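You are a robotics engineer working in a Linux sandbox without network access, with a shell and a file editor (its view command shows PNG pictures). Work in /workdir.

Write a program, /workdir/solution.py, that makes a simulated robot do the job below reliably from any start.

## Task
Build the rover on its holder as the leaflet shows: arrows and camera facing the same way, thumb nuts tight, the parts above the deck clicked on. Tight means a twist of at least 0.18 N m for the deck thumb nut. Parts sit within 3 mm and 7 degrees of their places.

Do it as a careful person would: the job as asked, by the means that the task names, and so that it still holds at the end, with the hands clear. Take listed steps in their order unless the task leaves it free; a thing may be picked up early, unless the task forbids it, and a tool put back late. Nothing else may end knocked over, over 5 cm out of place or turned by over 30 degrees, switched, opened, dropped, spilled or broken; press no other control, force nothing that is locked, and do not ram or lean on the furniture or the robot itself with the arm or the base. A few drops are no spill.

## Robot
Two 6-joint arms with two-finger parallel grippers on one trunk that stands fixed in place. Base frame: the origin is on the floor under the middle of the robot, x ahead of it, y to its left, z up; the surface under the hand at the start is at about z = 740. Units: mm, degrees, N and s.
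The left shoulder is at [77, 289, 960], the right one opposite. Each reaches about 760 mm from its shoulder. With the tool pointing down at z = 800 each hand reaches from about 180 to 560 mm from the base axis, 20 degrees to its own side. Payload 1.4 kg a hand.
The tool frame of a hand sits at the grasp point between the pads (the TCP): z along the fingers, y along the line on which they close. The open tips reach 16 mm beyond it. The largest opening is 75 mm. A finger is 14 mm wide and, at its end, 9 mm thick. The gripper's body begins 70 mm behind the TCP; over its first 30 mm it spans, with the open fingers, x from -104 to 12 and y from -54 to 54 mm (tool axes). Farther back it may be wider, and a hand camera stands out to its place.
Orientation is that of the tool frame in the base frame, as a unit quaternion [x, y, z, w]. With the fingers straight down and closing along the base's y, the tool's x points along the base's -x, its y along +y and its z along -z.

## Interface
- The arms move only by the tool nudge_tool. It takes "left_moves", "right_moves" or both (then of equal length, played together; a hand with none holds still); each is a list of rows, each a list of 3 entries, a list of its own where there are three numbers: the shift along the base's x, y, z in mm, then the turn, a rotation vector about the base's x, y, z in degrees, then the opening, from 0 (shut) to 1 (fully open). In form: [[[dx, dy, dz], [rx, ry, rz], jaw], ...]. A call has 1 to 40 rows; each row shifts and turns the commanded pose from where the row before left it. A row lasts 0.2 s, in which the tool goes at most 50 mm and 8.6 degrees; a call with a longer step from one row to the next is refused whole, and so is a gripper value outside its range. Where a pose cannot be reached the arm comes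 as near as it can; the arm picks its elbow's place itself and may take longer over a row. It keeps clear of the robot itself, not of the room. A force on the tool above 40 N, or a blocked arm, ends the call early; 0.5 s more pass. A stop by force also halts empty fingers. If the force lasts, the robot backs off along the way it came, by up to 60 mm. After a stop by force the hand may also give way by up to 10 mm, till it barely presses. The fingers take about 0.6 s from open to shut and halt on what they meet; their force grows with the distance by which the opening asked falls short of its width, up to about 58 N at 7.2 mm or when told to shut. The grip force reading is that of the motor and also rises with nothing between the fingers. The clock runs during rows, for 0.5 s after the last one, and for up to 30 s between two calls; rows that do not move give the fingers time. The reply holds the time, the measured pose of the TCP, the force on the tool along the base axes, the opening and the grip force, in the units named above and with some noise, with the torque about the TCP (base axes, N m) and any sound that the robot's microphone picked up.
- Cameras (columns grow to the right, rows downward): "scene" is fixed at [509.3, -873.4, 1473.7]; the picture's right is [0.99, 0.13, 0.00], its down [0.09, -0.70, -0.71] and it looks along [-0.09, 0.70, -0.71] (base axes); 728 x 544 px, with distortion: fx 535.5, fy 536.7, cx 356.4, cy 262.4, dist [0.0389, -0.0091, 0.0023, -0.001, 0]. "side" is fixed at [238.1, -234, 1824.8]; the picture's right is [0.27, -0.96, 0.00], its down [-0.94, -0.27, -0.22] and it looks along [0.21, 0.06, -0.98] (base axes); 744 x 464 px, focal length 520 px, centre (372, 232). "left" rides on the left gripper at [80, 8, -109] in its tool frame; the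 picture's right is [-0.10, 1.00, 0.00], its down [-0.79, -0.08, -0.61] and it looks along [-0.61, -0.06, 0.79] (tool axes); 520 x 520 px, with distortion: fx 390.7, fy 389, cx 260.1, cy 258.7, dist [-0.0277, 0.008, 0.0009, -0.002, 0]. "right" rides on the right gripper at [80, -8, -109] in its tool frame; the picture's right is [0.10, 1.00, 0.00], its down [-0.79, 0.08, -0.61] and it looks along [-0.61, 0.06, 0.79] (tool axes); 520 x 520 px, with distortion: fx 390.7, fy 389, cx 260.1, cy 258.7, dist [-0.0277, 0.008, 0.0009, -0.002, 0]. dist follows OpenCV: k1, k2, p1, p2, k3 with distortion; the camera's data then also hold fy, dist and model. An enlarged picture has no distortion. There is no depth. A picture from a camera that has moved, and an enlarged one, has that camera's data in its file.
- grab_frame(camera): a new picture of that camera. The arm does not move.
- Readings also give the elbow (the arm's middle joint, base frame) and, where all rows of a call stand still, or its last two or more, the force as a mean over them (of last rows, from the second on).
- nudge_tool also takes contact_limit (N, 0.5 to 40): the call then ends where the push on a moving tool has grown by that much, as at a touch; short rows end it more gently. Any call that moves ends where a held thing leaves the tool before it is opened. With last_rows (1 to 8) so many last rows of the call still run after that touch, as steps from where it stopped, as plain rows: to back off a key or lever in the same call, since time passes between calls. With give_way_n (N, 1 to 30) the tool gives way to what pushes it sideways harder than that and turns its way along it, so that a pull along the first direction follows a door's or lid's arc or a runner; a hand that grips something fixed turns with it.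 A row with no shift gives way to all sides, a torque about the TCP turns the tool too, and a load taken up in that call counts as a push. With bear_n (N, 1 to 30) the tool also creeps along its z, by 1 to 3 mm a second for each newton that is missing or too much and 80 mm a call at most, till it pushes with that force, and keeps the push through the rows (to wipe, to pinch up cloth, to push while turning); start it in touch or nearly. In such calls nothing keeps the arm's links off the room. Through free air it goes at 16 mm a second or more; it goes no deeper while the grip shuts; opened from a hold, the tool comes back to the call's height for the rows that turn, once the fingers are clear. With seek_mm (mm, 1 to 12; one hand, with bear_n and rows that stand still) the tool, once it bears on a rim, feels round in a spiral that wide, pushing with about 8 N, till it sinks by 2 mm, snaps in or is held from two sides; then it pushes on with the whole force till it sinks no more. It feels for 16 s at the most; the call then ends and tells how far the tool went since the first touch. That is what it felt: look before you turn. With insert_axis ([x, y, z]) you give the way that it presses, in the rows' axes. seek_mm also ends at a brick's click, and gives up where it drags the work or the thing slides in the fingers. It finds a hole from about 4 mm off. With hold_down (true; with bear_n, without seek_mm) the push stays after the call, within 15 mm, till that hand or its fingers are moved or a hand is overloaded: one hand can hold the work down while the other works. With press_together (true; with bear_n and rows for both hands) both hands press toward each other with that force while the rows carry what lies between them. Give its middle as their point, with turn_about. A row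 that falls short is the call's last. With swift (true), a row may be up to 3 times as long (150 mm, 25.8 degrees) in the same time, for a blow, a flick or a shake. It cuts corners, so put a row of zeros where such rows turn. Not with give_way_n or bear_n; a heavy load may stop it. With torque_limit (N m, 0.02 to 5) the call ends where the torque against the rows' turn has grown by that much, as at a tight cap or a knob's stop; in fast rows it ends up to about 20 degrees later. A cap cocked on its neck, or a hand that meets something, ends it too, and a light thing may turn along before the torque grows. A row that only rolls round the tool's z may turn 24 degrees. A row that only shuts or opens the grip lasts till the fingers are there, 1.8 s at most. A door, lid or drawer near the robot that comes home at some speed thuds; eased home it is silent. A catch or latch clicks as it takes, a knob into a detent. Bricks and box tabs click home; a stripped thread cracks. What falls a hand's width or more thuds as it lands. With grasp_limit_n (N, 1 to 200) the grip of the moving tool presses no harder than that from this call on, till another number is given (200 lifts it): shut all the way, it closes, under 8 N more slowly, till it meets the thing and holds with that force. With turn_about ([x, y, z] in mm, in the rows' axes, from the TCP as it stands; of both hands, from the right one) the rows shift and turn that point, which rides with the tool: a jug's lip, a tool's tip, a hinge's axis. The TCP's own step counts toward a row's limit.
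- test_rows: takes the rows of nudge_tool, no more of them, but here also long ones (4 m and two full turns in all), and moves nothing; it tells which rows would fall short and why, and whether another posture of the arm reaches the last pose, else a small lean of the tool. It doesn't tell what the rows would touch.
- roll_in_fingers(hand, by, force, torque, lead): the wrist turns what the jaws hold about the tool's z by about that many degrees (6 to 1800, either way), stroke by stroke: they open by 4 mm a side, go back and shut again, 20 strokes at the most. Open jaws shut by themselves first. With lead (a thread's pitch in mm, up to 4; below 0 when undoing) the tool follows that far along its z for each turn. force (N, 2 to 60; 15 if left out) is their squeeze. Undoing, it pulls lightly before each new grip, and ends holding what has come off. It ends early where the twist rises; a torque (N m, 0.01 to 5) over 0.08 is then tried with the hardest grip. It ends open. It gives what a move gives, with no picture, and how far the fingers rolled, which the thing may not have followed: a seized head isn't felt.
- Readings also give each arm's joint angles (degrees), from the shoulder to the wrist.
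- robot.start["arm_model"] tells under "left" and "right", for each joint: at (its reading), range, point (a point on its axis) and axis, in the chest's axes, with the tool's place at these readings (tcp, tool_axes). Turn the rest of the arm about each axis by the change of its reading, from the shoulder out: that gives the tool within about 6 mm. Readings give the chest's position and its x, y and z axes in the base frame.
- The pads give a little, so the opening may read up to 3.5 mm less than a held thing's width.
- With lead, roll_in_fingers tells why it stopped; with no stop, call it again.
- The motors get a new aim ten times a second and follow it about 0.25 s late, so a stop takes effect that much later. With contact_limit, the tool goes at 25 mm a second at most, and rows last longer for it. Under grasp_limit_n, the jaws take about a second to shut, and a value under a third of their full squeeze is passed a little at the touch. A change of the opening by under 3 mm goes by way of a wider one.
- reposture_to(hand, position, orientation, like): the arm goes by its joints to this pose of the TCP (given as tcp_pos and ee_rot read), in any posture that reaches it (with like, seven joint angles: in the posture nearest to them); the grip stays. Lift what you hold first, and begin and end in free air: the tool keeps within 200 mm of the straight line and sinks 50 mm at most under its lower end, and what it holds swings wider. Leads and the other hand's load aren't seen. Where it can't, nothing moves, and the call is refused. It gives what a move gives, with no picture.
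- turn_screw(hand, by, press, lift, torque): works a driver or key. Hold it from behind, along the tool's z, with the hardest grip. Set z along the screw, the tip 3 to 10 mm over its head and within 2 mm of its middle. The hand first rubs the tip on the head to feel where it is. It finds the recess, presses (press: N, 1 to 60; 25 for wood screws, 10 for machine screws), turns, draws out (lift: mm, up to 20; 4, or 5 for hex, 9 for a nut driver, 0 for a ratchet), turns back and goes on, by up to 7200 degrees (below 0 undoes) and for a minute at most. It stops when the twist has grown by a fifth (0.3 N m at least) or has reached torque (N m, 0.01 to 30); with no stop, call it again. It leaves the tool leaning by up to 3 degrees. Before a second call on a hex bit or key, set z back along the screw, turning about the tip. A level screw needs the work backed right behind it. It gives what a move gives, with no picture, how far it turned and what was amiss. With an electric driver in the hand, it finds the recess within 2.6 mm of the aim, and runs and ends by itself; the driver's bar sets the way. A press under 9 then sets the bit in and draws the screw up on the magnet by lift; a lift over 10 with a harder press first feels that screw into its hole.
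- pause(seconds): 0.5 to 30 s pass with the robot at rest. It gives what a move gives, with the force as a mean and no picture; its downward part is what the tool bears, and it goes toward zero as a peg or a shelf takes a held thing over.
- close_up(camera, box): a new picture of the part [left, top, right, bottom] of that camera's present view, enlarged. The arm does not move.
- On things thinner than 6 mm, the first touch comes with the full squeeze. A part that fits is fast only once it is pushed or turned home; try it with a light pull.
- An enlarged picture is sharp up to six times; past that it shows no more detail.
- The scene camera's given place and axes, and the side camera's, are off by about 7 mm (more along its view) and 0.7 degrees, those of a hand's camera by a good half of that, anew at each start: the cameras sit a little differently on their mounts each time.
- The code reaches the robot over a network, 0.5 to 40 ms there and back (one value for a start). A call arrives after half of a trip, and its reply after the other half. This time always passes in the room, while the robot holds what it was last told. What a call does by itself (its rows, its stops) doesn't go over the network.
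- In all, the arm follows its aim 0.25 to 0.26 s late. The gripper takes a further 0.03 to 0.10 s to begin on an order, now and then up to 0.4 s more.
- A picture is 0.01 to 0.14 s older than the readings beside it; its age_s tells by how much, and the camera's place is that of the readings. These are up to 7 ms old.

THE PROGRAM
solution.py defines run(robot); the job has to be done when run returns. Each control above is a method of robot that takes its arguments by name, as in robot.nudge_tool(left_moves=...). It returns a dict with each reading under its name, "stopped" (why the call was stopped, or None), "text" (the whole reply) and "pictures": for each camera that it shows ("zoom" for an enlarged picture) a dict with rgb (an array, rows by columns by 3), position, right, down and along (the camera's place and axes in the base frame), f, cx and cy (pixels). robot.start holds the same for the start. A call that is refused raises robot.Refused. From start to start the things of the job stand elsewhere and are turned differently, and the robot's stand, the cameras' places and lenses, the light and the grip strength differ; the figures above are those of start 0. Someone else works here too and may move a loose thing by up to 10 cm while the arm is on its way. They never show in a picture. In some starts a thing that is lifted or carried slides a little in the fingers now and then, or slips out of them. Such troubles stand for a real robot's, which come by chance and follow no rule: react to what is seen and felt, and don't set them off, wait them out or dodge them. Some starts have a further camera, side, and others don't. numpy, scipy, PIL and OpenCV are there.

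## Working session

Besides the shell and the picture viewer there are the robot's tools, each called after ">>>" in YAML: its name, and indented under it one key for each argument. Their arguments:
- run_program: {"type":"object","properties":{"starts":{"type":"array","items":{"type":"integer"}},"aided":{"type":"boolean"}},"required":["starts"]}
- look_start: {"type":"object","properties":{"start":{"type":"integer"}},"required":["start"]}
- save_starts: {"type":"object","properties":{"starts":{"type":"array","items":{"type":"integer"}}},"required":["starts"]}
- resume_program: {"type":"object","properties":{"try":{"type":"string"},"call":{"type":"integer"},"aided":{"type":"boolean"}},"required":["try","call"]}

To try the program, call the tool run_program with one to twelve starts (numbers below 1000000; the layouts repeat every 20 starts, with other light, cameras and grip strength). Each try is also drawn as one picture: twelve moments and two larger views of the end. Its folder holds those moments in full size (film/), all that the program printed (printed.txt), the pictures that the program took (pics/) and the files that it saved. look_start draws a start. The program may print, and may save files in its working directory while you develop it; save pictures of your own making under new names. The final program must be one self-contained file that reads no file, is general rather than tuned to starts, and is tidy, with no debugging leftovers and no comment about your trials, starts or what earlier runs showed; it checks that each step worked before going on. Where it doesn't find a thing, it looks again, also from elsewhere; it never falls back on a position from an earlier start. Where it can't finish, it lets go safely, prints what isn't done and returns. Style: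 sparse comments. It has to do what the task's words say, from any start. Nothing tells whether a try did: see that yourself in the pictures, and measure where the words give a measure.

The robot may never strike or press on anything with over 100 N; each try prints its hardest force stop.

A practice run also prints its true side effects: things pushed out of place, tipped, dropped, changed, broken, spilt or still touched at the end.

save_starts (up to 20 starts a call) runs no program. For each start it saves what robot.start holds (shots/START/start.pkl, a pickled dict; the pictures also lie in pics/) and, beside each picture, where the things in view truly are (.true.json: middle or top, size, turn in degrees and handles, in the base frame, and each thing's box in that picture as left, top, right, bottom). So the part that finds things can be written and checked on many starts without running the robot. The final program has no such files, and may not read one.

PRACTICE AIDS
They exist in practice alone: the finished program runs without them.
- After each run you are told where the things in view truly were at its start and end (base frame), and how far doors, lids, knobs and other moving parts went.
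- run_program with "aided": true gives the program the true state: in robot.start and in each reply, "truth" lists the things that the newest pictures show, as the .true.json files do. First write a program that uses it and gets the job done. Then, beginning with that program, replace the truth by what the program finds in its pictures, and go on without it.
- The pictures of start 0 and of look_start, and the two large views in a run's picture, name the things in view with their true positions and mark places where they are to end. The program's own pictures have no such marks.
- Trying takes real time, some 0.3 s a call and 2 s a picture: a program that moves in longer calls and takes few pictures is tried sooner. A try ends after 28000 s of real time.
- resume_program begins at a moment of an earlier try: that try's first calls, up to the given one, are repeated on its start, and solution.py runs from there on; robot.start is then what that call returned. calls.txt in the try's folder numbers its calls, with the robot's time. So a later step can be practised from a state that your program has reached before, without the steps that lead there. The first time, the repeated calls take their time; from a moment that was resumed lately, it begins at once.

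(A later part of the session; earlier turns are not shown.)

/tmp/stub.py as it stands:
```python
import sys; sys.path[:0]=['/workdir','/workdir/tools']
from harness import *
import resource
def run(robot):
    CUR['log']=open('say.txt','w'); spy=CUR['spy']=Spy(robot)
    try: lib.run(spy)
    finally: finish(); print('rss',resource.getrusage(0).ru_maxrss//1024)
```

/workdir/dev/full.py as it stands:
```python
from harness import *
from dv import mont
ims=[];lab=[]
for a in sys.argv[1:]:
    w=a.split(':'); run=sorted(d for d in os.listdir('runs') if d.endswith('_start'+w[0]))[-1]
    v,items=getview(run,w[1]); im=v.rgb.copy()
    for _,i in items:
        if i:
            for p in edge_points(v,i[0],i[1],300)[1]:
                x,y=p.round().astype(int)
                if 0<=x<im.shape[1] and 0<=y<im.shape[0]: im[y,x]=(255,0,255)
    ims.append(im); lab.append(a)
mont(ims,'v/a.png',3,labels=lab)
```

>>> run_program:
  starts: [380,381,382,384,385,388,389,390,391,392,393,394]

```text
start 380: the program ran to its end; ended at 1735 s after 804 calls; force stops 0; side effects: none; picture: runs/054_start380/film.png
truly, at the start (base frame, mm): wheel drive middle [602.0, -36.0, 762.0], turned 57.0 degrees; wheel drive middle [769.0, 126.0, 762.0], turned 153.0 degrees; wheel drive middle [491.0, 265.0, 762.0], turned -90.0 degrees; battery pack middle [438.0, 43.0, 752.0], turned 3.0 degrees; deck spacer middle [351.0, 230.0, 760.0], turned -176.0 degrees; deck spacer middle [403.0, 236.0, 760.0], turned -6.0 degrees; deck spacer middle [315.0, -41.0, 760.0], turned -93.0 degrees; rover deck middle [420.0, -382.0, 754.0], turned -90.0 degrees; deck thumb nut middle [424.0, 120.0, 747.0], turned -153.0 degrees; deck thumb nut middle [628.0, 153.0, 747.0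], turned -157.0 degrees; deck thumb nut middle [356.0, 163.0, 747.0], turned 174.0 degrees; driver board middle [381.0, -216.0, 749.0], turned -120.0 degrees; camera mast middle [581.0, -304.0, 787.0], turned 101.0 degrees; mast camera middle [601.0, -439.0, 763.0], turned 86.0 degrees; stop button middle [536.0, -547.0, 755.0], turned -112.0 degrees; rover chassis middle [450.0, -130.0, 793.0], turned -90.0 degrees
truly, at the end (base frame, mm): wheel drive middle [541.0, -122.0, 782.0], turned 0.0 degrees; wheel drive middle [417.0, -208.0, 782.0], turned -121.0 degrees; wheel drive middle [404.0, -58.0, 782.0], turned 120.0 degrees; battery pack middle [450.0, -129.0, 782.0], turned 90.0 degrees; deck spacer middle [498.0, -55.0, 790.0], turned 165.0 degrees; deck spacer middle [497.0, -206.0, 790.0], turned -35.0 degrees; deck spacer middle [367.0, -129.0, 790.0], turned 134.0 degrees; rover deck middle [450.0, -129.0, 823.0], turned -90.0 degrees; deck thumb nut middle [497.0, -205.0, 822.0], turned -131.0 degrees; deck thumb nut middle [498.0, -55.0, 822.0], turned -155.0 degrees; deck thumb nut middle [367.0, -129.0, 822.0], turned 100.0 degrees; driver board middle [506.0, -129.0, 828.0], turned 90.0 degrees; camera mast middle [450.0, -129.0, 863.0], turned -90.0 degrees; mast camera middle [450.0, -129.0, 923.0], turned -90.0 degrees; stop button middle [432.0, -179.0, 831.0], turned 94.0 degrees; rover chassis middle [450.0, -130.0, 793.0], turned -90.0 degrees
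The rover is built.
calls 804 cpu 63
rss 377

start 381: the program ran to its end; ended at 1689 s after 768 calls; force stops 0; side effects: none; picture: runs/054_start381/film.png
truly, at the start (base frame, mm): wheel drive middle [471.0, 313.0, 762.0], turned 142.0 degrees; wheel drive middle [505.0, 175.0, 762.0], turned -18.0 degrees; wheel drive middle [625.0, 325.0, 762.0], turned 27.0 degrees; battery pack middle [402.0, 150.0, 752.0], turned -96.0 degrees; deck spacer middle [381.0, 301.0, 760.0], turned 57.0 degrees; deck spacer middle [321.0, -143.0, 760.0], turned 103.0 degrees; deck spacer middle [456.0, 93.0, 760.0], turned -100.0 degrees; rover deck middle [425.0, -425.0, 754.0], turned -84.0 degrees; deck thumb nut middle [512.0, 20.0, 747.0], turned -69.0 degrees; deck thumb nut middle [339.0, 24.0, 747.0], turned -2.0 degrees; deck thumb nut middle [697.0, -167.0, 747.0], turned -17.0 degrees; driver board middle [614.0, -277.0, 749.0], turned 63.0 degrees; camera mast middle [605.0, -375.0, 787.0], turned -7.0 degrees; mast camera middle [726.0, -422.0, 763.0], turned -168.0 degrees; stop button middle [532.0, -590.0, 755.0], turned 27.0 degrees; rover chassis middle [450.0, -130.0, 793.0], turned -90.0 degrees
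truly, at the end (base frame, mm): wheel drive middle [404.0, -58.0, 782.0], turned 119.0 degrees; wheel drive middle [417.0, -208.0, 782.0], turned -121.0 degrees; wheel drive middle [541.0, -121.0, 782.0], turned 0.0 degrees; battery pack middle [450.0, -129.0, 782.0], turned -90.0 degrees; deck spacer middle [497.0, -205.0, 790.0], turned 173.0 degrees; deck spacer middle [498.0, -54.0, 790.0], turned -92.0 degrees; rover deck middle [450.0, -129.0, 823.0], turned -91.0 degrees; deck thumb nut middle [497.0, -205.0, 822.0], turned 8.0 degrees; deck thumb nut middle [367.0, -129.0, 822.0], turned -3.0 degrees; deck thumb nut middle [498.0, -54.0, 822.0], turned 43.0 degrees; driver board middle [506.0, -130.0, 828.0], turned 89.0 degrees; camera mast middle [450.0, -129.0, 863.0], turned 89.0 degrees; mast camera middle [449.0, -129.0, 923.0], turned -90.0 degrees; stop button middle [431.0, -179.0, 831.0], turned -95.0 degrees; rover chassis middle [450.0, -129.0, 793.0], turned -90.0 degrees; servo driver box middle [444.0, 790.0, 748.0], turned -15.0 degrees
The rover is built.
calls 768 cpu 70
rss 359

start 382: the program ran to its end; ended at 1793 s after 842 calls; force stops 0; side effects: none; picture: runs/054_start382/film.png
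truly, at the start (base frame, mm): wheel drive middle [512.0, 142.0, 762.0], turned 122.0 degrees; wheel drive middle [671.0, 218.0, 762.0], turned 17.0 degrees; wheel drive middle [528.0, 253.0, 762.0], turned 96.0 degrees; battery pack middle [415.0, 70.0, 752.0], turned -79.0 degrees; deck spacer middle [413.0, 224.0, 760.0], turned 170.0 degrees; deck spacer middle [515.0, 325.0, 760.0], turned 53.0 degrees; deck spacer middle [429.0, 315.0, 760.0], turned -57.0 degrees; rover deck middle [434.0, -439.0, 754.0], turned -21.0 degrees; deck thumb nut middle [360.0, -21.0, 747.0], turned -150.0 degrees; deck thumb nut middle [349.0, 44.0, 747.0], turned 104.0 degrees; deck thumb nut middle [510.0, 18.0, 747.0], turned 11.0 degrees; driver board middle [600.0, -33.0, 749.0], turned -153.0 degrees; camera mast middle [727.0, -414.0, 787.0], turned -103.0 degrees; mast camera middle [658.0, -315.0, 763.0], turned 120.0 degrees; stop button middle [648.0, -426.0, 755.0], turned -54.0 degrees; rover chassis middle [450.0, -130.0, 793.0], turned -90.0 degrees
truly, at the end (base frame, mm): wheel drive middle [417.0, -208.0, 782.0], turned -120.0 degrees; wheel drive middle [541.0, -122.0, 782.0], turned 0.0 degrees; wheel drive middle [404.0, -58.0, 782.0], turned 120.0 degrees; battery pack middle [450.0, -130.0, 782.0], turned -90.0 degrees; deck spacer middle [367.0, -129.0, 790.0], turned -142.0 degrees; deck spacer middle [496.0, -205.0, 790.0], turned 111.0 degrees; deck spacer middle [498.0, -54.0, 790.0], turned 52.0 degrees; rover deck middle [449.0, -129.0, 823.0], turned -90.0 degrees; deck thumb nut middle [497.0, -205.0, 822.0], turned 109.0 degrees; deck thumb nut middle [367.0, -129.0, 822.0], turned -172.0 degrees; deck thumb nut middle [498.0, -55.0,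 822.0], turned 54.0 degrees; driver board middle [505.0, -129.0, 828.0], turned -90.0 degrees; camera mast middle [449.0, -129.0, 863.0], turned -91.0 degrees; mast camera middle [449.0, -129.0, 923.0], turned -91.0 degrees; stop button middle [431.0, -179.0, 831.0], turned -176.0 degrees; rover chassis middle [450.0, -130.0, 793.0], turned -90.0 degrees
The rover is built.
calls 842 cpu 69
rss 363

start 384: the program ran to its end; ended at 1706 s after 800 calls; force stops 0; side effects: none; picture: runs/054_start384/film.png
truly, at the start (base frame, mm): wheel drive middle [538.0, 275.0, 762.0], turned -37.0 degrees; wheel drive middle [532.0, -119.0, 762.0], turned -58.0 degrees; wheel drive middle [714.0, 57.0, 772.0], turned 137.0 degrees; battery pack middle [668.0, 164.0, 752.0], turned -123.0 degrees; deck spacer middle [704.0, 219.0, 760.0], turned 9.0 degrees; deck spacer middle [594.0, 85.0, 760.0], turned -161.0 degrees; deck spacer middle [440.0, 199.0, 760.0], turned 72.0 degrees; rover deck middle [258.0, -172.0, 754.0], turned -135.0 degrees; deck thumb nut middle [630.0, 215.0, 747.0], turned -68.0 degrees; deck thumb nut middle [365.0, 147.0, 747.0], turned 98.0 degrees; deck thumb nut middle [702.0, 300.0, 747.0], turned 41.0 degrees; driver board middle [215.0, -429.0, 749.0], turned -104.0 degrees; camera mast middle [426.0, -447.0, 787.0], turned -69.0 degrees; mast camera middle [337.0, -385.0, 763.0], turned -55.0 degrees; stop button middle [436.0, -225.0, 755.0], turned -57.0 degrees; rover chassis middle [438.0, 14.0, 793.0], turned -135.0 degrees
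truly, at the end (base frame, mm): wheel drive middle [456.0, 98.0, 782.0], turned 75.0 degrees; wheel drive middle [360.0, -18.0, 782.0], turned -165.0 degrees; wheel drive middle [508.0, -44.0, 782.0], turned -45.0 degrees; battery pack middle [439.0, 15.0, 782.0], turned -135.0 degrees; deck spacer middle [525.0, 34.0, 790.0], turned 134.0 degrees; deck spacer middle [418.0, -72.0, 790.0], turned -56.0 degrees; deck spacer middle [380.0, 74.0, 790.0], turned -64.0 degrees; rover deck middle [438.0, 15.0, 823.0], turned -135.0 degrees; deck thumb nut middle [418.0, -72.0, 822.0], turned -127.0 degrees; deck thumb nut middle [380.0, 74.0, 822.0], turned 60.0 degrees; deck thumb nut middle [526.0, 33.0, 822.0], turned 48.0 degrees; driver board middle [477.0, -25.0, 828.0], turned 44.0 degrees; camera mast middle [438.0, 15.0, 863.0], turned -46.0 degrees; mast camera middle [438.0, 15.0, 923.0], turned -135.0 degrees; stop button middle [390.0, -7.0, 831.0], turned 48.0 degrees
The rover is built.
calls 800 cpu 66
rss 373

start 385: the program ran to its end; ended at 1640 s after 757 calls; force stops 0; side effects: none; picture: runs/054_start385/film.png
truly, at the start (base frame, mm): wheel drive middle [509.0, 196.0, 762.0], turned -112.0 degrees; wheel drive middle [663.0, 162.0, 771.0], turned 36.0 degrees; wheel drive middle [656.0, -51.0, 762.0], turned -17.0 degrees; battery pack middle [562.0, 338.0, 752.0], turned 17.0 degrees; deck spacer middle [432.0, 220.0, 760.0], turned -177.0 degrees; deck spacer middle [325.0, -131.0, 760.0], turned 73.0 degrees; deck spacer middle [533.0, 98.0, 760.0], turned -173.0 degrees; rover deck middle [389.0, -399.0, 754.0], turned 13.0 degrees; deck thumb nut middle [329.0, 109.0, 747.0], turned 103.0 degrees;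 deck thumb nut middle [380.0, 158.0, 747.0], turned -91.0 degrees; deck thumb nut middle [423.0, 362.0, 747.0], turned 104.0 degrees; driver board middle [601.0, -251.0, 749.0], turned 72.0 degrees; camera mast middle [613.0, -410.0, 787.0], turned 1.0 degrees; mast camera middle [565.0, -443.0, 763.0], turned 85.0 degrees; stop button middle [517.0, -557.0, 755.0], turned 165.0 degrees; rover chassis middle [450.0, -130.0, 793.0], turned -90.0 degrees
truly, at the end (base frame, mm): wheel drive middle [404.0, -58.0, 782.0], turned 119.0 degrees; wheel drive middle [417.0, -208.0, 782.0], turned -120.0 degrees; wheel drive middle [541.0, -122.0, 782.0], turned -1.0 degrees; battery pack middle [450.0, -130.0, 782.0], turned -91.0 degrees; deck spacer middle [497.0, -205.0, 790.0], turned -59.0 degrees; deck spacer middle [367.0, -129.0, 790.0], turned -154.0 degrees; deck spacer middle [498.0, -55.0, 790.0], turned 112.0 degrees; rover deck middle [450.0, -129.0, 823.0], turned -91.0 degrees; deck thumb nut middle [367.0, -129.0, 822.0], turned 46.0 degrees; deck thumb nut middle [497.0, -205.0, 822.0], turned -67.0 degrees; deck thumb nut middle [498.0, -55.0, 822.0], turned 170.0 degrees; driver board middle [506.0, -130.0, 828.0], turned 90.0 degrees; camera mast middle [450.0, -129.0, 863.0], turned 89.0 degrees; mast camera middle [450.0, -129.0, 923.0], turned -89.0 degrees; stop button middle [432.0, -179.0, 831.0], turned -176.0 degrees; rover chassis middle [450.0, -130.0, 793.0], turned -90.0 degrees
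The rover is built.
calls 757 cpu 57
rss 374

start 388: the program ran to its end; ended at 1556 s after 695 calls; force stops 0; side effects: none; picture: runs/054_start388/film.png
truly, at the start (base frame, mm): wheel drive middle [408.0, 254.0, 762.0], turned -89.0 degrees; wheel drive middle [509.0, 117.0, 762.0], turned 145.0 degrees; wheel drive middle [698.0, 14.0, 762.0], turned -23.0 degrees; battery pack middle [489.0, -49.0, 752.0], turned -174.0 degrees; deck spacer middle [417.0, 187.0, 760.0], turned -63.0 degrees; deck spacer middle [331.0, 14.0, 760.0], turned -61.0 degrees; deck spacer middle [320.0, -256.0, 760.0], turned 31.0 degrees; rover deck middle [405.0, -577.0, 754.0], turned -179.0 degrees; deck thumb nut middle [584.0, 255.0, 747.0], turned -71.0 degrees; deck thumb nut middle [380.0, 23.0, 747.0], turned 61.0 degrees; deck thumb nut middle [347.0, 92.0, 747.0], turned 107.0 degrees; driver board middle [522.0, -425.0, 749.0], turned 79.0 degrees; camera mast middle [594.0, -128.0, 787.0], turned -173.0 degrees; mast camera middle [578.0, -687.0, 763.0], turned -137.0 degrees; stop button middle [433.0, -425.0, 755.0], turned -80.0 degrees; rover chassis middle [450.0, -230.0, 793.0], turned -90.0 degrees
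truly, at the end (base frame, mm): wheel drive middle [404.0, -159.0, 782.0], turned 120.0 degrees; wheel drive middle [417.0, -309.0, 782.0], turned -120.0 degrees; wheel drive middle [540.0, -222.0, 782.0], turned 0.0 degrees; battery pack middle [450.0, -230.0, 782.0], turned -90.0 degrees; deck spacer middle [498.0, -155.0, 790.0], turned -158.0 degrees; deck spacer middle [367.0, -230.0, 790.0], turned -153.0 degrees; deck spacer middle [497.0, -305.0, 790.0], turned -26.0 degrees; rover deck middle [449.0, -229.0, 823.0], turned -90.0 degrees; deck thumb nut middle [498.0, -155.0, 822.0], turned 20.0 degrees; deck thumb nut middle [497.0, -305.0, 822.0], turned 7.0 degrees; deck thumb nut middle [367.0, -229.0, 822.0], turned -108.0 degrees; driver board middle [505.0, -230.0, 828.0], turned -90.0 degrees; camera mast middle [449.0, -229.0, 863.0], turned 180.0 degrees; mast camera middle [449.0, -229.0, 923.0], turned -90.0 degrees; stop button middle [431.0, -279.0, 831.0], turned 3.0 degrees; rover chassis middle [450.0, -230.0, 793.0], turned -90.0 degrees
The rover is built.
calls 695 cpu 63
rss 356

start 389: the program ran to its end; ended at 1750 s after 807 calls; force stops 0; side effects: none; picture: runs/054_start389/film.png
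truly, at the start (base frame, mm): wheel drive middle [438.0, 380.0, 762.0], turned 150.0 degrees; wheel drive middle [539.0, 375.0, 762.0], turned 63.0 degrees; wheel drive middle [647.0, 140.0, 772.0], turned 3.0 degrees; battery pack middle [422.0, 175.0, 752.0], turned -109.0 degrees; deck spacer middle [420.0, 51.0, 760.0], turned 30.0 degrees; deck spacer middle [562.0, 180.0, 760.0], turned -33.0 degrees; deck spacer middle [382.0, 97.0, 760.0], turned 64.0 degrees; rover deck middle [441.0, -372.0, 754.0], turned 2.0 degrees; deck thumb nut middle [434.0, -5.0, 747.0], turned 68.0 degrees; deck thumb nut middle [339.0, 245.0, 747.0], turned -159.0 degrees; deck thumb nut middle [509.0, 91.0, 747.0], turned -59.0 degrees; driver board middle [548.0, -3.0, 749.0], turned 179.0 degrees; camera mast middle [643.0, -429.0, 787.0], turned -178.0 degrees; mast camera middle [617.0, -264.0, 763.0], turned -6.0 degrees; stop button middle [639.0, -544.0, 755.0], turned -25.0 degrees; rover chassis middle [450.0, -130.0, 793.0], turned -90.0 degrees
truly, at the end (base frame, mm): wheel drive middle [404.0, -58.0, 782.0], turned 120.0 degrees; wheel drive middle [417.0, -208.0, 782.0], turned -121.0 degrees; wheel drive middle [540.0, -123.0, 782.0], turned 0.0 degrees; battery pack middle [450.0, -130.0, 782.0], turned -90.0 degrees; deck spacer middle [366.0, -129.0, 790.0], turned 172.0 degrees; deck spacer middle [498.0, -54.0, 790.0], turned 43.0 degrees; deck spacer middle [497.0, -205.0, 790.0], turned 29.0 degrees; rover deck middle [450.0, -130.0, 823.0], turned -90.0 degrees; deck thumb nut middle [367.0, -129.0, 822.0], turned 92.0 degrees; deck thumb nut middle [497.0, -205.0, 822.0], turned 159.0 degrees; deck thumb nut middle [498.0, -55.0, 822.0], turned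 -11.0 degrees; driver board middle [506.0, -130.0, 828.0], turned 90.0 degrees; camera mast middle [450.0, -130.0, 863.0], turned -90.0 degrees; mast camera middle [450.0, -130.0, 923.0], turned -90.0 degrees; stop button middle [432.0, -180.0, 831.0], turned -178.0 degrees; rover chassis middle [450.0, -130.0, 793.0], turned -90.0 degrees
The rover is built.
calls 807 cpu 67
rss 356

start 390: the program ran to its end; ended at 1477 s after 704 calls; force stops 0; side effects: none; picture: runs/054_start390/film.png
truly, at the start (base frame, mm): wheel drive middle [594.0, 375.0, 762.0], turned 14.0 degrees; wheel drive middle [516.0, 73.0, 762.0], turned 57.0 degrees; wheel drive middle [529.0, 222.0, 762.0], turned 13.0 degrees; battery pack middle [338.0, 34.0, 752.0], turned 90.0 degrees; deck spacer middle [327.0, -196.0, 760.0], turned 89.0 degrees; deck spacer middle [404.0, 239.0, 760.0], turned 121.0 degrees; deck spacer middle [443.0, 77.0, 760.0], turned 107.0 degrees; rover deck middle [477.0, -408.0, 754.0], turned 85.0 degrees; deck thumb nut middle [462.0, 283.0, 747.0], turned -24.0 degrees; deck thumb nut middle [570.0, 294.0, 747.0], turned -8.0 degrees; deck thumb nut middle [778.0, 145.0, 747.0], turned 16.0 degrees; driver board middle [619.0, -216.0, 749.0], turned -161.0 degrees; camera mast middle [753.0, -495.0, 787.0], turned 145.0 degrees; mast camera middle [489.0, -620.0, 763.0], turned 41.0 degrees; stop button middle [660.0, -398.0, 755.0], turned 32.0 degrees; rover chassis middle [450.0, -130.0, 793.0], turned -90.0 degrees
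truly, at the end (base frame, mm): wheel drive middle [541.0, -122.0, 782.0], turned -1.0 degrees; wheel drive middle [404.0, -58.0, 782.0], turned 119.0 degrees; wheel drive middle [417.0, -209.0, 782.0], turned -120.0 degrees; battery pack middle [450.0, -129.0, 782.0], turned 90.0 degrees; deck spacer middle [367.0, -129.0, 790.0], turned 105.0 degrees; deck spacer middle [498.0, -55.0, 790.0], turned 119.0 degrees; deck spacer middle [496.0, -206.0, 790.0], turned -58.0 degrees; rover deck middle [449.0, -129.0, 823.0], turned -91.0 degrees; deck thumb nut middle [367.0, -129.0, 822.0], turned -39.0 degrees; deck thumb nut middle [497.0, -206.0, 822.0], turned -136.0 degrees; deck thumb nut middle [778.0, 145.0, 747.0], turned 16.0 degrees; driver board middle [619.0, -216.0, 749.0], turned -161.0 degrees; camera mast middle [753.0, -495.0, 787.0], turned 145.0 degrees; mast camera middle [489.0, -620.0, 763.0], turned 41.0 degrees; stop button middle [660.0, -398.0, 755.0], turned 32.0 degrees; rover chassis middle [450.0, -130.0, 793.0], turned -90.0 degrees
Interrupted: a thumb nut lies where no hand can take it
Interrupted: a thumb nut lies where no hand can take it
Interrupted: the thumb nut could not be fitted
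Not fitted: 1 x thumb nut, 1 x stop button, 1 x driver board, 1 x mast, 1 x camera.
calls 704 cpu 94
rss 382

start 391: the program ran to its end; ended at 1780 s after 818 calls; force stops 0; side effects: none; picture: runs/054_start391/film.png
truly, at the start (base frame, mm): wheel drive middle [421.0, 324.0, 762.0], turned 13.0 degrees; wheel drive middle [668.0, 193.0, 762.0], turned -1.0 degrees; wheel drive middle [506.0, 79.0, 762.0], turned -51.0 degrees; battery pack middle [352.0, 228.0, 752.0], turned 5.0 degrees; deck spacer middle [351.0, 144.0, 760.0], turned -30.0 degrees; deck spacer middle [422.0, 23.0, 760.0], turned -113.0 degrees; deck spacer middle [533.0, 209.0, 760.0], turned -71.0 degrees; rover deck middle [435.0, -394.0, 754.0], turned -100.0 degrees; deck thumb nut middle [398.0, 170.0, 747.0], turned 55.0 degrees; deck thumb nut middle [361.0, -3.0, 747.0], turned 33.0 degrees; deck thumb nut middle [534.0, 284.0, 747.0], turned -35.0 degrees; driver board middle [354.0, -164.0, 749.0], turned -162.0 degrees; camera mast middle [699.0, -431.0, 787.0], turned -115.0 degrees; mast camera middle [633.0, -166.0, 763.0], turned -34.0 degrees; stop button middle [640.0, -229.0, 755.0], turned -17.0 degrees; rover chassis middle [450.0, -130.0, 793.0], turned -90.0 degrees
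truly, at the end (base frame, mm): wheel drive middle [404.0, -58.0, 782.0], turned 120.0 degrees; wheel drive middle [541.0, -122.0, 782.0], turned 0.0 degrees; wheel drive middle [417.0, -208.0, 782.0], turned -120.0 degrees; battery pack middle [450.0, -129.0, 782.0], turned 89.0 degrees; deck spacer middle [497.0, -205.0, 790.0], turned -65.0 degrees; deck spacer middle [367.0, -129.0, 790.0], turned 20.0 degrees; deck spacer middle [498.0, -55.0, 790.0], turned 171.0 degrees; rover deck middle [450.0, -130.0, 823.0], turned -90.0 degrees; deck thumb nut middle [497.0, -205.0, 822.0], turned 39.0 degrees; deck thumb nut middle [367.0, -129.0, 822.0], turned 52.0 degrees; deck thumb nut middle [498.0, -55.0, 822.0], turned -118.0 degrees; driver board middle [506.0, -130.0, 828.0], turned -91.0 degrees; camera mast middle [450.0, -130.0, 863.0], turned 90.0 degrees; mast camera middle [450.0, -130.0, 923.0], turned -90.0 degrees; stop button middle [432.0, -179.0, 831.0], turned 92.0 degrees; rover chassis middle [450.0, -130.0, 793.0], turned -90.0 degrees
The rover is built.
calls 818 cpu 76
rss 377

start 392: the program ran to its end; ended at 1895 s after 889 calls; force stops 0; side effects: none; picture: runs/054_start392/film.png
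truly, at the start (base frame, mm): wheel drive middle [450.0, 225.0, 762.0], turned -8.0 degrees; wheel drive middle [599.0, 141.0, 772.0], turned -176.0 degrees; wheel drive middle [605.0, 56.0, 772.0], turned -176.0 degrees; battery pack middle [471.0, 89.0, 752.0], turned -180.0 degrees; deck spacer middle [585.0, -229.0, 760.0], turned -5.0 degrees; deck spacer middle [682.0, 169.0, 760.0], turned 132.0 degrees; deck spacer middle [534.0, 50.0, 760.0], turned 155.0 degrees; rover deck middle [487.0, -379.0, 754.0], turned -10.0 degrees; deck thumb nut middle [397.0, 45.0, 747.0], turned -26.0 degrees; deck thumb nut middle [407.0, 305.0, 747.0], turned -142.0 degrees; deck thumb nut middle [334.0, 113.0, 747.0], turned -151.0 degrees; driver board middle [569.0, -82.0, 749.0], turned 26.0 degrees; camera mast middle [351.0, -538.0, 787.0], turned 27.0 degrees; mast camera middle [709.0, -394.0, 763.0], turned -53.0 degrees; stop button middle [454.0, -596.0, 755.0], turned -128.0 degrees; rover chassis middle [450.0, -130.0, 793.0], turned -90.0 degrees
truly, at the end (base frame, mm): wheel drive middle [404.0, -58.0, 782.0], turned 120.0 degrees; wheel drive middle [417.0, -209.0, 782.0], turned -120.0 degrees; wheel drive middle [541.0, -122.0, 782.0], turned 0.0 degrees; battery pack middle [450.0, -129.0, 782.0], turned -90.0 degrees; deck spacer middle [367.0, -129.0, 790.0], turned 150.0 degrees; deck spacer middle [498.0, -54.0, 790.0], turned -143.0 degrees; deck spacer middle [497.0, -206.0, 790.0], turned 40.0 degrees; rover deck middle [450.0, -130.0, 823.0], turned -91.0 degrees; deck thumb nut middle [497.0, -205.0, 822.0], turned -74.0 degrees; deck thumb nut middle [498.0, -55.0, 822.0], turned -84.0 degrees; deck thumb nut middle [367.0, -130.0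, 822.0], turned 5.0 degrees; driver board middle [506.0, -130.0, 828.0], turned 89.0 degrees; camera mast middle [450.0, -130.0, 863.0], turned 89.0 degrees; mast camera middle [449.0, -130.0, 923.0], turned -90.0 degrees; stop button middle [431.0, -179.0, 832.0], turned 89.0 degrees; rover chassis middle [450.0, -130.0, 793.0], turned -90.0 degrees
The rover is built.
calls 889 cpu 78
rss 369

start 393: the program ran to its end; ended at 1728 s after 803 calls; force stops 0; side effects: none; picture: runs/054_start393/film.png
truly, at the start (base frame, mm): wheel drive middle [440.0, 235.0, 762.0], turned -71.0 degrees; wheel drive middle [680.0, 179.0, 762.0], turned -157.0 degrees; wheel drive middle [622.0, -104.0, 762.0], turned 119.0 degrees; battery pack middle [417.0, 74.0, 752.0], turned -5.0 degrees; deck spacer middle [488.0, 50.0, 760.0], turned 119.0 degrees; deck spacer middle [316.0, -102.0, 760.0], turned 91.0 degrees; deck spacer middle [333.0, 356.0, 760.0], turned -55.0 degrees; rover deck middle [431.0, -470.0, 754.0], turned -91.0 degrees; deck thumb nut middle [442.0, 5.0, 747.0], turned 114.0 degrees; deck thumb nut middle [491.0, 102.0, 747.0], turned -164.0 degrees; deck thumb nut middle [402.0, 140.0, 747.0], turned -71.0 degrees; driver board middle [618.0, -258.0, 749.0], turned 104.0 degrees; camera mast middle [665.0, -571.0, 787.0], turned 13.0 degrees; mast camera middle [576.0, -448.0, 763.0], turned -175.0 degrees; stop button middle [578.0, -556.0, 755.0], turned -150.0 degrees; rover chassis middle [450.0, -130.0, 793.0], turned -90.0 degrees
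truly, at the end (base frame, mm): wheel drive middle [404.0, -59.0, 782.0], turned 120.0 degrees; wheel drive middle [541.0, -122.0, 782.0], turned -1.0 degrees; wheel drive middle [417.0, -209.0, 782.0], turned -120.0 degrees; battery pack middle [450.0, -130.0, 782.0], turned 89.0 degrees; deck spacer middle [496.0, -205.0, 790.0], turned -105.0 degrees; deck spacer middle [366.0, -129.0, 790.0], turned -95.0 degrees; deck spacer middle [498.0, -55.0, 790.0], turned 66.0 degrees; rover deck middle [450.0, -130.0, 823.0], turned -90.0 degrees; deck thumb nut middle [367.0, -129.0, 822.0], turned 149.0 degrees; deck thumb nut middle [498.0, -55.0, 822.0], turned -140.0 degrees; deck thumb nut middle [497.0, -205.0, 822.0], turned -21.0 degrees; driver board middle [506.0, -130.0, 828.0], turned 90.0 degrees; camera mast middle [450.0, -130.0, 863.0], turned -180.0 degrees; mast camera middle [449.0, -130.0, 923.0], turned -89.0 degrees; stop button middle [431.0, -180.0, 831.0], turned 94.0 degrees; rover chassis middle [450.0, -130.0, 793.0], turned -90.0 degrees
The rover is built.
calls 803 cpu 66
rss 379

start 394: the program ran to its end; ended at 1685 s after 776 calls; force stops 0; side effects: none; picture: runs/054_start394/film.png
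truly, at the start (base frame, mm): wheel drive middle [622.0, 230.0, 765.0], turned -68.0 degrees; wheel drive middle [551.0, 131.0, 772.0], turned 179.0 degrees; wheel drive middle [618.0, -59.0, 762.0], turned 2.0 degrees; battery pack middle [349.0, 206.0, 752.0], turned 33.0 degrees; deck spacer middle [635.0, 46.0, 760.0], turned -120.0 degrees; deck spacer middle [506.0, 240.0, 760.0], turned -114.0 degrees; deck spacer middle [396.0, 86.0, 760.0], turned 15.0 degrees; rover deck middle [396.0, -436.0, 754.0], turned -91.0 degrees; deck thumb nut middle [467.0, 32.0, 747.0], turned -16.0 degrees; deck thumb nut middle [375.0, 11.0, 747.0], turned 115.0 degrees; deck thumb nut middle [293.0, -109.0, 747.0], turned 1.0 degrees; driver board middle [542.0, -276.0, 749.0], turned -103.0 degrees; camera mast middle [652.0, -582.0, 787.0], turned -19.0 degrees; mast camera middle [680.0, -492.0, 763.0], turned 41.0 degrees; stop button middle [566.0, -531.0, 755.0], turned -59.0 degrees; rover chassis middle [400.0, -180.0, 793.0], turned -90.0 degrees
truly, at the end (base frame, mm): wheel drive middle [367.0, -259.0, 782.0], turned -120.0 degrees; wheel drive middle [491.0, -172.0, 782.0], turned 0.0 degrees; wheel drive middle [354.0, -109.0, 782.0], turned 120.0 degrees; battery pack middle [400.0, -180.0, 782.0], turned -90.0 degrees; deck spacer middle [448.0, -105.0, 790.0], turned 32.0 degrees; deck spacer middle [447.0, -256.0, 790.0], turned -65.0 degrees; deck spacer middle [317.0, -180.0, 790.0], turned 136.0 degrees; rover deck middle [399.0, -180.0, 823.0], turned -90.0 degrees; deck thumb nut middle [448.0, -105.0, 822.0], turned -62.0 degrees; deck thumb nut middle [447.0, -255.0, 822.0], turned -143.0 degrees; deck thumb nut middle [317.0, -179.0,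 822.0], turned 4.0 degrees; driver board middle [455.0, -180.0, 828.0], turned 90.0 degrees; camera mast middle [399.0, -180.0, 863.0], turned 0.0 degrees; mast camera middle [399.0, -180.0, 923.0], turned -91.0 degrees; stop button middle [381.0, -230.0, 831.0], turned -88.0 degrees; rover chassis middle [400.0, -180.0, 793.0], turned -90.0 degrees
The rover is built.
calls 776 cpu 63
rss 378
```

```bash
cd /workdir; cp tools/tidy_053.py solution.py; grep -n "778\|77[0-9]\.[0-9] 1[345]\|78[0-9]\.[0-9] 1[345]" runs/054_start390/say.txt | cut -c1-150 | head -20; echo; awk '$1>=535' runs/054_start390/say.txt | grep -v ' base ' | grep -vE '^\s|^Traceback' | cut -c1-150 | head -120
```

```text
9:59 noticed thumb nut [779.6 148.4 739.9] [0.0 -0.0 1.0] 0.94 0.77
304:537 == drag thumb nut [779.6 148.4 747.1] left [12.1 92.0 29.6 0.5 100.6 95.6] [-77.3 20.7 0.0] 1171.20
307:539 LOST thumb nut [779.6 148.4 747.1]
309:541 noticed thumb nut [786.2 156.7 742.6] [0.0 0.0 1.0] 0.85 0.90
310:541 == drag thumb nut [786.0 156.7 749.8] left [11.3 93.1 26.5 2.3 99.9 95.2] [-56.6 56.6 0.0] 1179.70
313:543 LOST thumb nut [786.0 156.7 749.8]
315:545 noticed thumb nut [787.2 156.8 742.3] [0.0 0.0 1.0] 0.65 0.89
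339:551 == drag thumb nut [787.1 156.8 749.5] left [11.3 92.5 27.6 1.9 99.9 95.2] [-56.6 56.6 0.0] 1200.10
342:553 LOST thumb nut [787.1 156.8 749.5]
344:555 noticed thumb nut [785.9 156.5 742.7] [0.0 0.0 1.0] 0.76 0.92
345:555 == drag thumb nut [785.7 156.4 749.9] left [10.2 93.1 26.7 2.2 99.0 94.7] [-69.3 -40.0 0.0] 1209.70
348:557 LOST thumb nut [785.7 156.4 749.9]
350:559 noticed thumb nut [786.3 156.6 742.5] [0.0 0.0 1.0] 0.75 0.92
351:559 == drag thumb nut [786.1 156.5 749.7] left [10.2 93.2 26.5 2.2 99.0 94.6] [-69.3 -40.0 0.0] 1216.90
354:561 LOST thumb nut [786.1 156.5 749.7]
356:563 noticed thumb nut [786.7 156.9 742.6] [0.0 0.0 1.0] 0.74 0.90
357:563 == drag thumb nut [786.5 156.8 749.8] left [10.8 92.8 27.3 1.9 99.5 94.9] [-80.0 0.0 0.0] 1223.90
360:565 LOST thumb nut [786.5 156.8 749.8]
362:568 noticed thumb nut [786.5 157.0 742.7] [0.0 0.0 1.0] 0.84 0.92
363:568 == drag thumb nut [786.3 157.0 749.9] left [11.2 92.9 27.1 2.0 99.8 95.1] [-77.3 20.7 0.0] 1231.60

537 == drag thumb nut [779.6 148.4 747.1] left [12.1 92.0 29.6 0.5 100.6 95.6] [-77.3 20.7 0.0] 1171.20
539 refit thumb nut [15.1 24.6 1.2 0.6 -0.5 3.8] 0.35 0.93 1.00
539 search 0.38 0.90 1.00
539 LOST thumb nut [779.6 148.4 747.1]
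541 hunt thumb nut
541 noticed thumb nut [786.2 156.7 742.6] [0.0 0.0 1.0] 0.85 0.90
541 == drag thumb nut [786.0 156.7 749.8] left [11.3 93.1 26.5 2.3 99.9 95.2] [-56.6 56.6 0.0] 1179.70
543 refit thumb nut [11.2 12.0 -1.8 0.4 -0.7 3.8] 0.39 0.90 1.00
543 search 0.34 0.93 1.00
543 LOST thumb nut [786.0 156.7 749.8]
545 hunt thumb nut
545 noticed thumb nut [787.2 156.8 742.3] [0.0 0.0 1.0] 0.65 0.89
545 FAILED Traceback (most recent call last):
lib.Unfinished: a thumb nut lies where no hand can take it
551 inspect thumb nut [0.6 0.7 0.8 -0.1 -0.4 -0.0] 0.98 0.92 1.00
551 inspect thumb nut [0.3 0.6 0.0 0.3 -0.4 -0.1] 0.84 0.97 0.49
551 == drag thumb nut [787.1 156.8 749.5] left [11.3 92.5 27.6 1.9 99.9 95.2] [-56.6 56.6 0.0] 1200.10
553 refit thumb nut [11.0 10.3 -1.6 0.3 -0.8 2.0] 0.37 0.89 1.00
553 search 0.34 0.91 1.00
553 LOST thumb nut [787.1 156.8 749.5]
555 hunt thumb nut
555 noticed thumb nut [785.9 156.5 742.7] [0.0 0.0 1.0] 0.76 0.92
555 == drag thumb nut [785.7 156.4 749.9] left [10.2 93.1 26.7 2.2 99.0 94.7] [-69.3 -40.0 0.0] 1209.70
557 refit thumb nut [10.4 10.5 -2.2 0.2 -0.8 -1.9] 0.34 0.89 1.00
557 search 0.35 0.89 1.00
557 LOST thumb nut [785.7 156.4 749.9]
559 hunt thumb nut
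559 noticed thumb nut [786.3 156.6 742.5] [0.0 0.0 1.0] 0.75 0.92
559 == drag thumb nut [786.1 156.5 749.7] left [10.2 93.2 26.5 2.2 99.0 94.6] [-69.3 -40.0 0.0] 1216.90
561 refit thumb nut [13.2 8.2 -2.3 -0.0 -0.8 -2.6] 0.34 0.89 1.00
561 search 0.32 0.92 1.00
561 LOST thumb nut [786.1 156.5 749.7]
563 hunt thumb nut
563 noticed thumb nut [786.7 156.9 742.6] [0.0 0.0 1.0] 0.74 0.90
563 == drag thumb nut [786.5 156.8 749.8] left [10.8 92.8 27.3 1.9 99.5 94.9] [-80.0 0.0 0.0] 1223.90
565 refit thumb nut [12.7 9.3 -2.3 -0.1 -0.7 -3.6] 0.35 0.89 1.00
565 search 0.34 0.89 1.00
565 LOST thumb nut [786.5 156.8 749.8]
568 hunt thumb nut
568 noticed thumb nut [786.5 157.0 742.7] [0.0 0.0 1.0] 0.84 0.92
568 == drag thumb nut [786.3 157.0 749.9] left [11.2 92.9 27.1 2.0 99.8 95.1] [-77.3 20.7 0.0] 1231.60
570 refit thumb nut [11.6 10.1 -1.9 0.3 -0.6 3.9] 0.38 0.90 1.00
570 search 0.38 0.90 1.00
570 LOST thumb nut [786.3 157.0 749.9]
572 hunt thumb nut
572 noticed thumb nut [786.4 156.6 742.7] [0.0 0.0 1.0] 0.79 0.92
572 == drag thumb nut [786.2 156.5 749.9] left [10.8 92.7 27.5 1.7 99.4 94.9] [-80.0 0.0 0.0] 1238.50
574 refit thumb nut [12.0 9.6 -2.2 0.1 -0.8 -0.7] 0.38 0.90 1.00
574 search 0.37 0.89 1.00
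574 LOST thumb nut [786.2 156.5 749.9]
576 hunt thumb nut
576 noticed thumb nut [785.9 156.4 742.6] [0.0 0.0 1.0] 0.71 0.93
576 == drag thumb nut [785.8 156.4 749.8] left [11.3 93.0 26.9 2.1 99.9 95.2] [-56.6 56.6 0.0] 1245.50
578 refit thumb nut [10.9 12.5 -1.7 0.4 -0.7 1.6] 0.41 0.90 1.00
578 search 0.38 0.90 1.00
578 LOST thumb nut [785.8 156.4 749.8]
580 hunt thumb nut
580 noticed thumb nut [786.6 156.7 742.6] [0.0 0.0 1.0] 0.80 0.91
580 == drag thumb nut [786.4 156.6 749.8] left [10.8 92.8 27.3 1.9 99.5 94.9] [-80.0 0.0 0.0] 1252.60
582 refit thumb nut [12.7 9.5 -2.0 0.1 -0.8 -0.9] 0.35 0.89 1.00
582 search 0.35 0.90 1.00
582 LOST thumb nut [786.4 156.6 749.8]
584 hunt thumb nut
584 noticed thumb nut [786.0 156.5 742.5] [0.0 0.0 1.0] 0.68 0.92
584 == drag thumb nut [785.9 156.5 749.7] left [10.2 93.1 26.6 2.2 98.9 94.6] [-69.3 -40.0 0.0] 1259.70
587 refit thumb nut [10.3 12.8 -1.8 0.7 -0.5 2.2] 0.35 0.92 1.00
587 search 0.32 0.90 1.00
587 LOST thumb nut [785.9 156.5 749.7]
589 hunt thumb nut
589 noticed thumb nut [786.3 156.4 742.5] [0.0 0.0 1.0] 0.57 0.91
589 == drag thumb nut [786.1 156.3 749.7] left [10.8 92.8 27.2 1.9 99.4 94.9] [-80.0 0.0 0.0] 1267.30
591 refit thumb nut [11.3 10.5 -2.0 0.1 -0.8 -0.5] 0.36 0.89 1.00
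591 search 0.35 0.89 1.00
591 LOST thumb nut [786.1 156.3 749.7]
593 hunt thumb nut
593 noticed thumb nut [786.6 156.7 742.6] [0.0 0.0 1.0] 0.82 0.93
593 == drag thumb nut [786.4 156.6 749.8] left [10.7 92.9 27.0 2.0 99.4 94.9] [-80.0 0.0 0.0] 1274.30
595 refit thumb nut [12.0 10.4 -1.9 0.3 -0.7 -0.9] 0.37 0.89 1.00
595 search 0.34 0.92 1.00
595 LOST thumb nut [786.4 156.6 749.8]
597 hunt thumb nut
597 noticed thumb nut [786.4 156.9 742.5] [0.0 0.0 1.0] 0.76 0.92
597 == drag thumb nut [786.2 156.8 749.7] left [11.3 93.2 26.5 2.3 99.8 95.1] [-56.6 56.6 0.0] 1281.30
599 refit thumb nut [9.3 12.4 -1.6 0.4 -0.7 -1.1] 0.38 0.90 1.00
599 search 0.36 0.90 1.00
599 LOST thumb nut [786.2 156.8 749.7]
601 hunt thumb nut
601 noticed thumb nut [785.9 156.3 742.6] [0.0 0.0 1.0] 0.60 0.92
601 == drag thumb nut [785.8 156.3 749.8] left [10.1 93.0 26.9 2.0 98.9 94.6] [-69.3 -40.0 0.0] 1288.30
603 refit thumb nut [12.4 13.0 -2.0 0.6 -0.6 0.7] 0.35 0.91 1.00
603 search 0.35 0.92 1.00
603 LOST thumb nut [785.8 156.3 749.8]
606 hunt thumb nut
606 noticed thumb nut [786.9 157.2 742.5] [0.0 0.0 1.0] 0.74 0.91
606 == drag thumb nut [786.8 157.1 749.7] left [10.8 93.1 26.7 2.1 99.4 94.9] [-80.0 0.0 0.0] 1296.20
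608 refit thumb nut [9.9 13.4 -2.2 0.6 -0.5 0.9] 0.36 0.92 1.00
608 search 0.32 0.92 1.00
608 LOST thumb nut [786.8 157.1 749.7]
610 hunt thumb nut
610 noticed thumb nut [786.7 156.6 742.6] [0.0 0.0 1.0] 0.78 0.91
610 == drag thumb nut [786.5 156.5 749.8] left [10.3 92.9 27.1 1.9 99.0 94.7] [-69.3 -40.0 0.0] 1303.10
612 refit thumb nut [11.9 8.8 -2.1 0.2 -0.8 -0.3] 0.35 0.90 1.00
612 search 0.34 0.89 1.00
612 LOST thumb nut [786.5 156.5 749.8]
614 hunt thumb nut
614 noticed thumb nut [786.4 156.5 742.5] [0.0 0.0 1.0] 0.64 0.92
614 == drag thumb nut [786.2 156.4 749.7] left [10.3 93.1 26.6 2.1 99.0 94.7] [-69.3 -40.0 0.0] 1310.20
616 refit thumb nut [12.3 7.8 -1.9 0.0 -0.8 -1.3] 0.34 0.90 1.00
616 search 0.33 0.90 1.00
616 LOST thumb nut [786.2 156.4 749.7]
618 hunt thumb nut
618 noticed thumb nut [786.0 156.2 742.5] [0.0 0.0 1.0] 0.68 0.92
618 == drag thumb nut [785.9 156.1 749.7] left [10.2 92.9 27.2 1.9 98.9 94.6] [-69.3 -40.0 0.0] 1317.10
620 refit thumb nut [12.3 11.3 -1.4 0.1 -0.8 1.8] 0.31 0.91 1.00
620 search 0.34 0.89 1.00
620 LOST thumb nut [785.9 156.1 749.7]
622 hunt thumb nut
622 noticed thumb nut [785.5 156.2 742.6] [0.0 0.0 1.0] 0.82 0.91
622 == drag thumb nut [785.4 156.1 749.8] left [10.1 93.0 26.8 2.1 98.9 94.6] [-69.3 -40.0 0.0] 1324.20
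625 refit thumb nut [14.2 7.7 -2.2 0.0 -0.8 -2.0] 0.34 0.89 1.00
```

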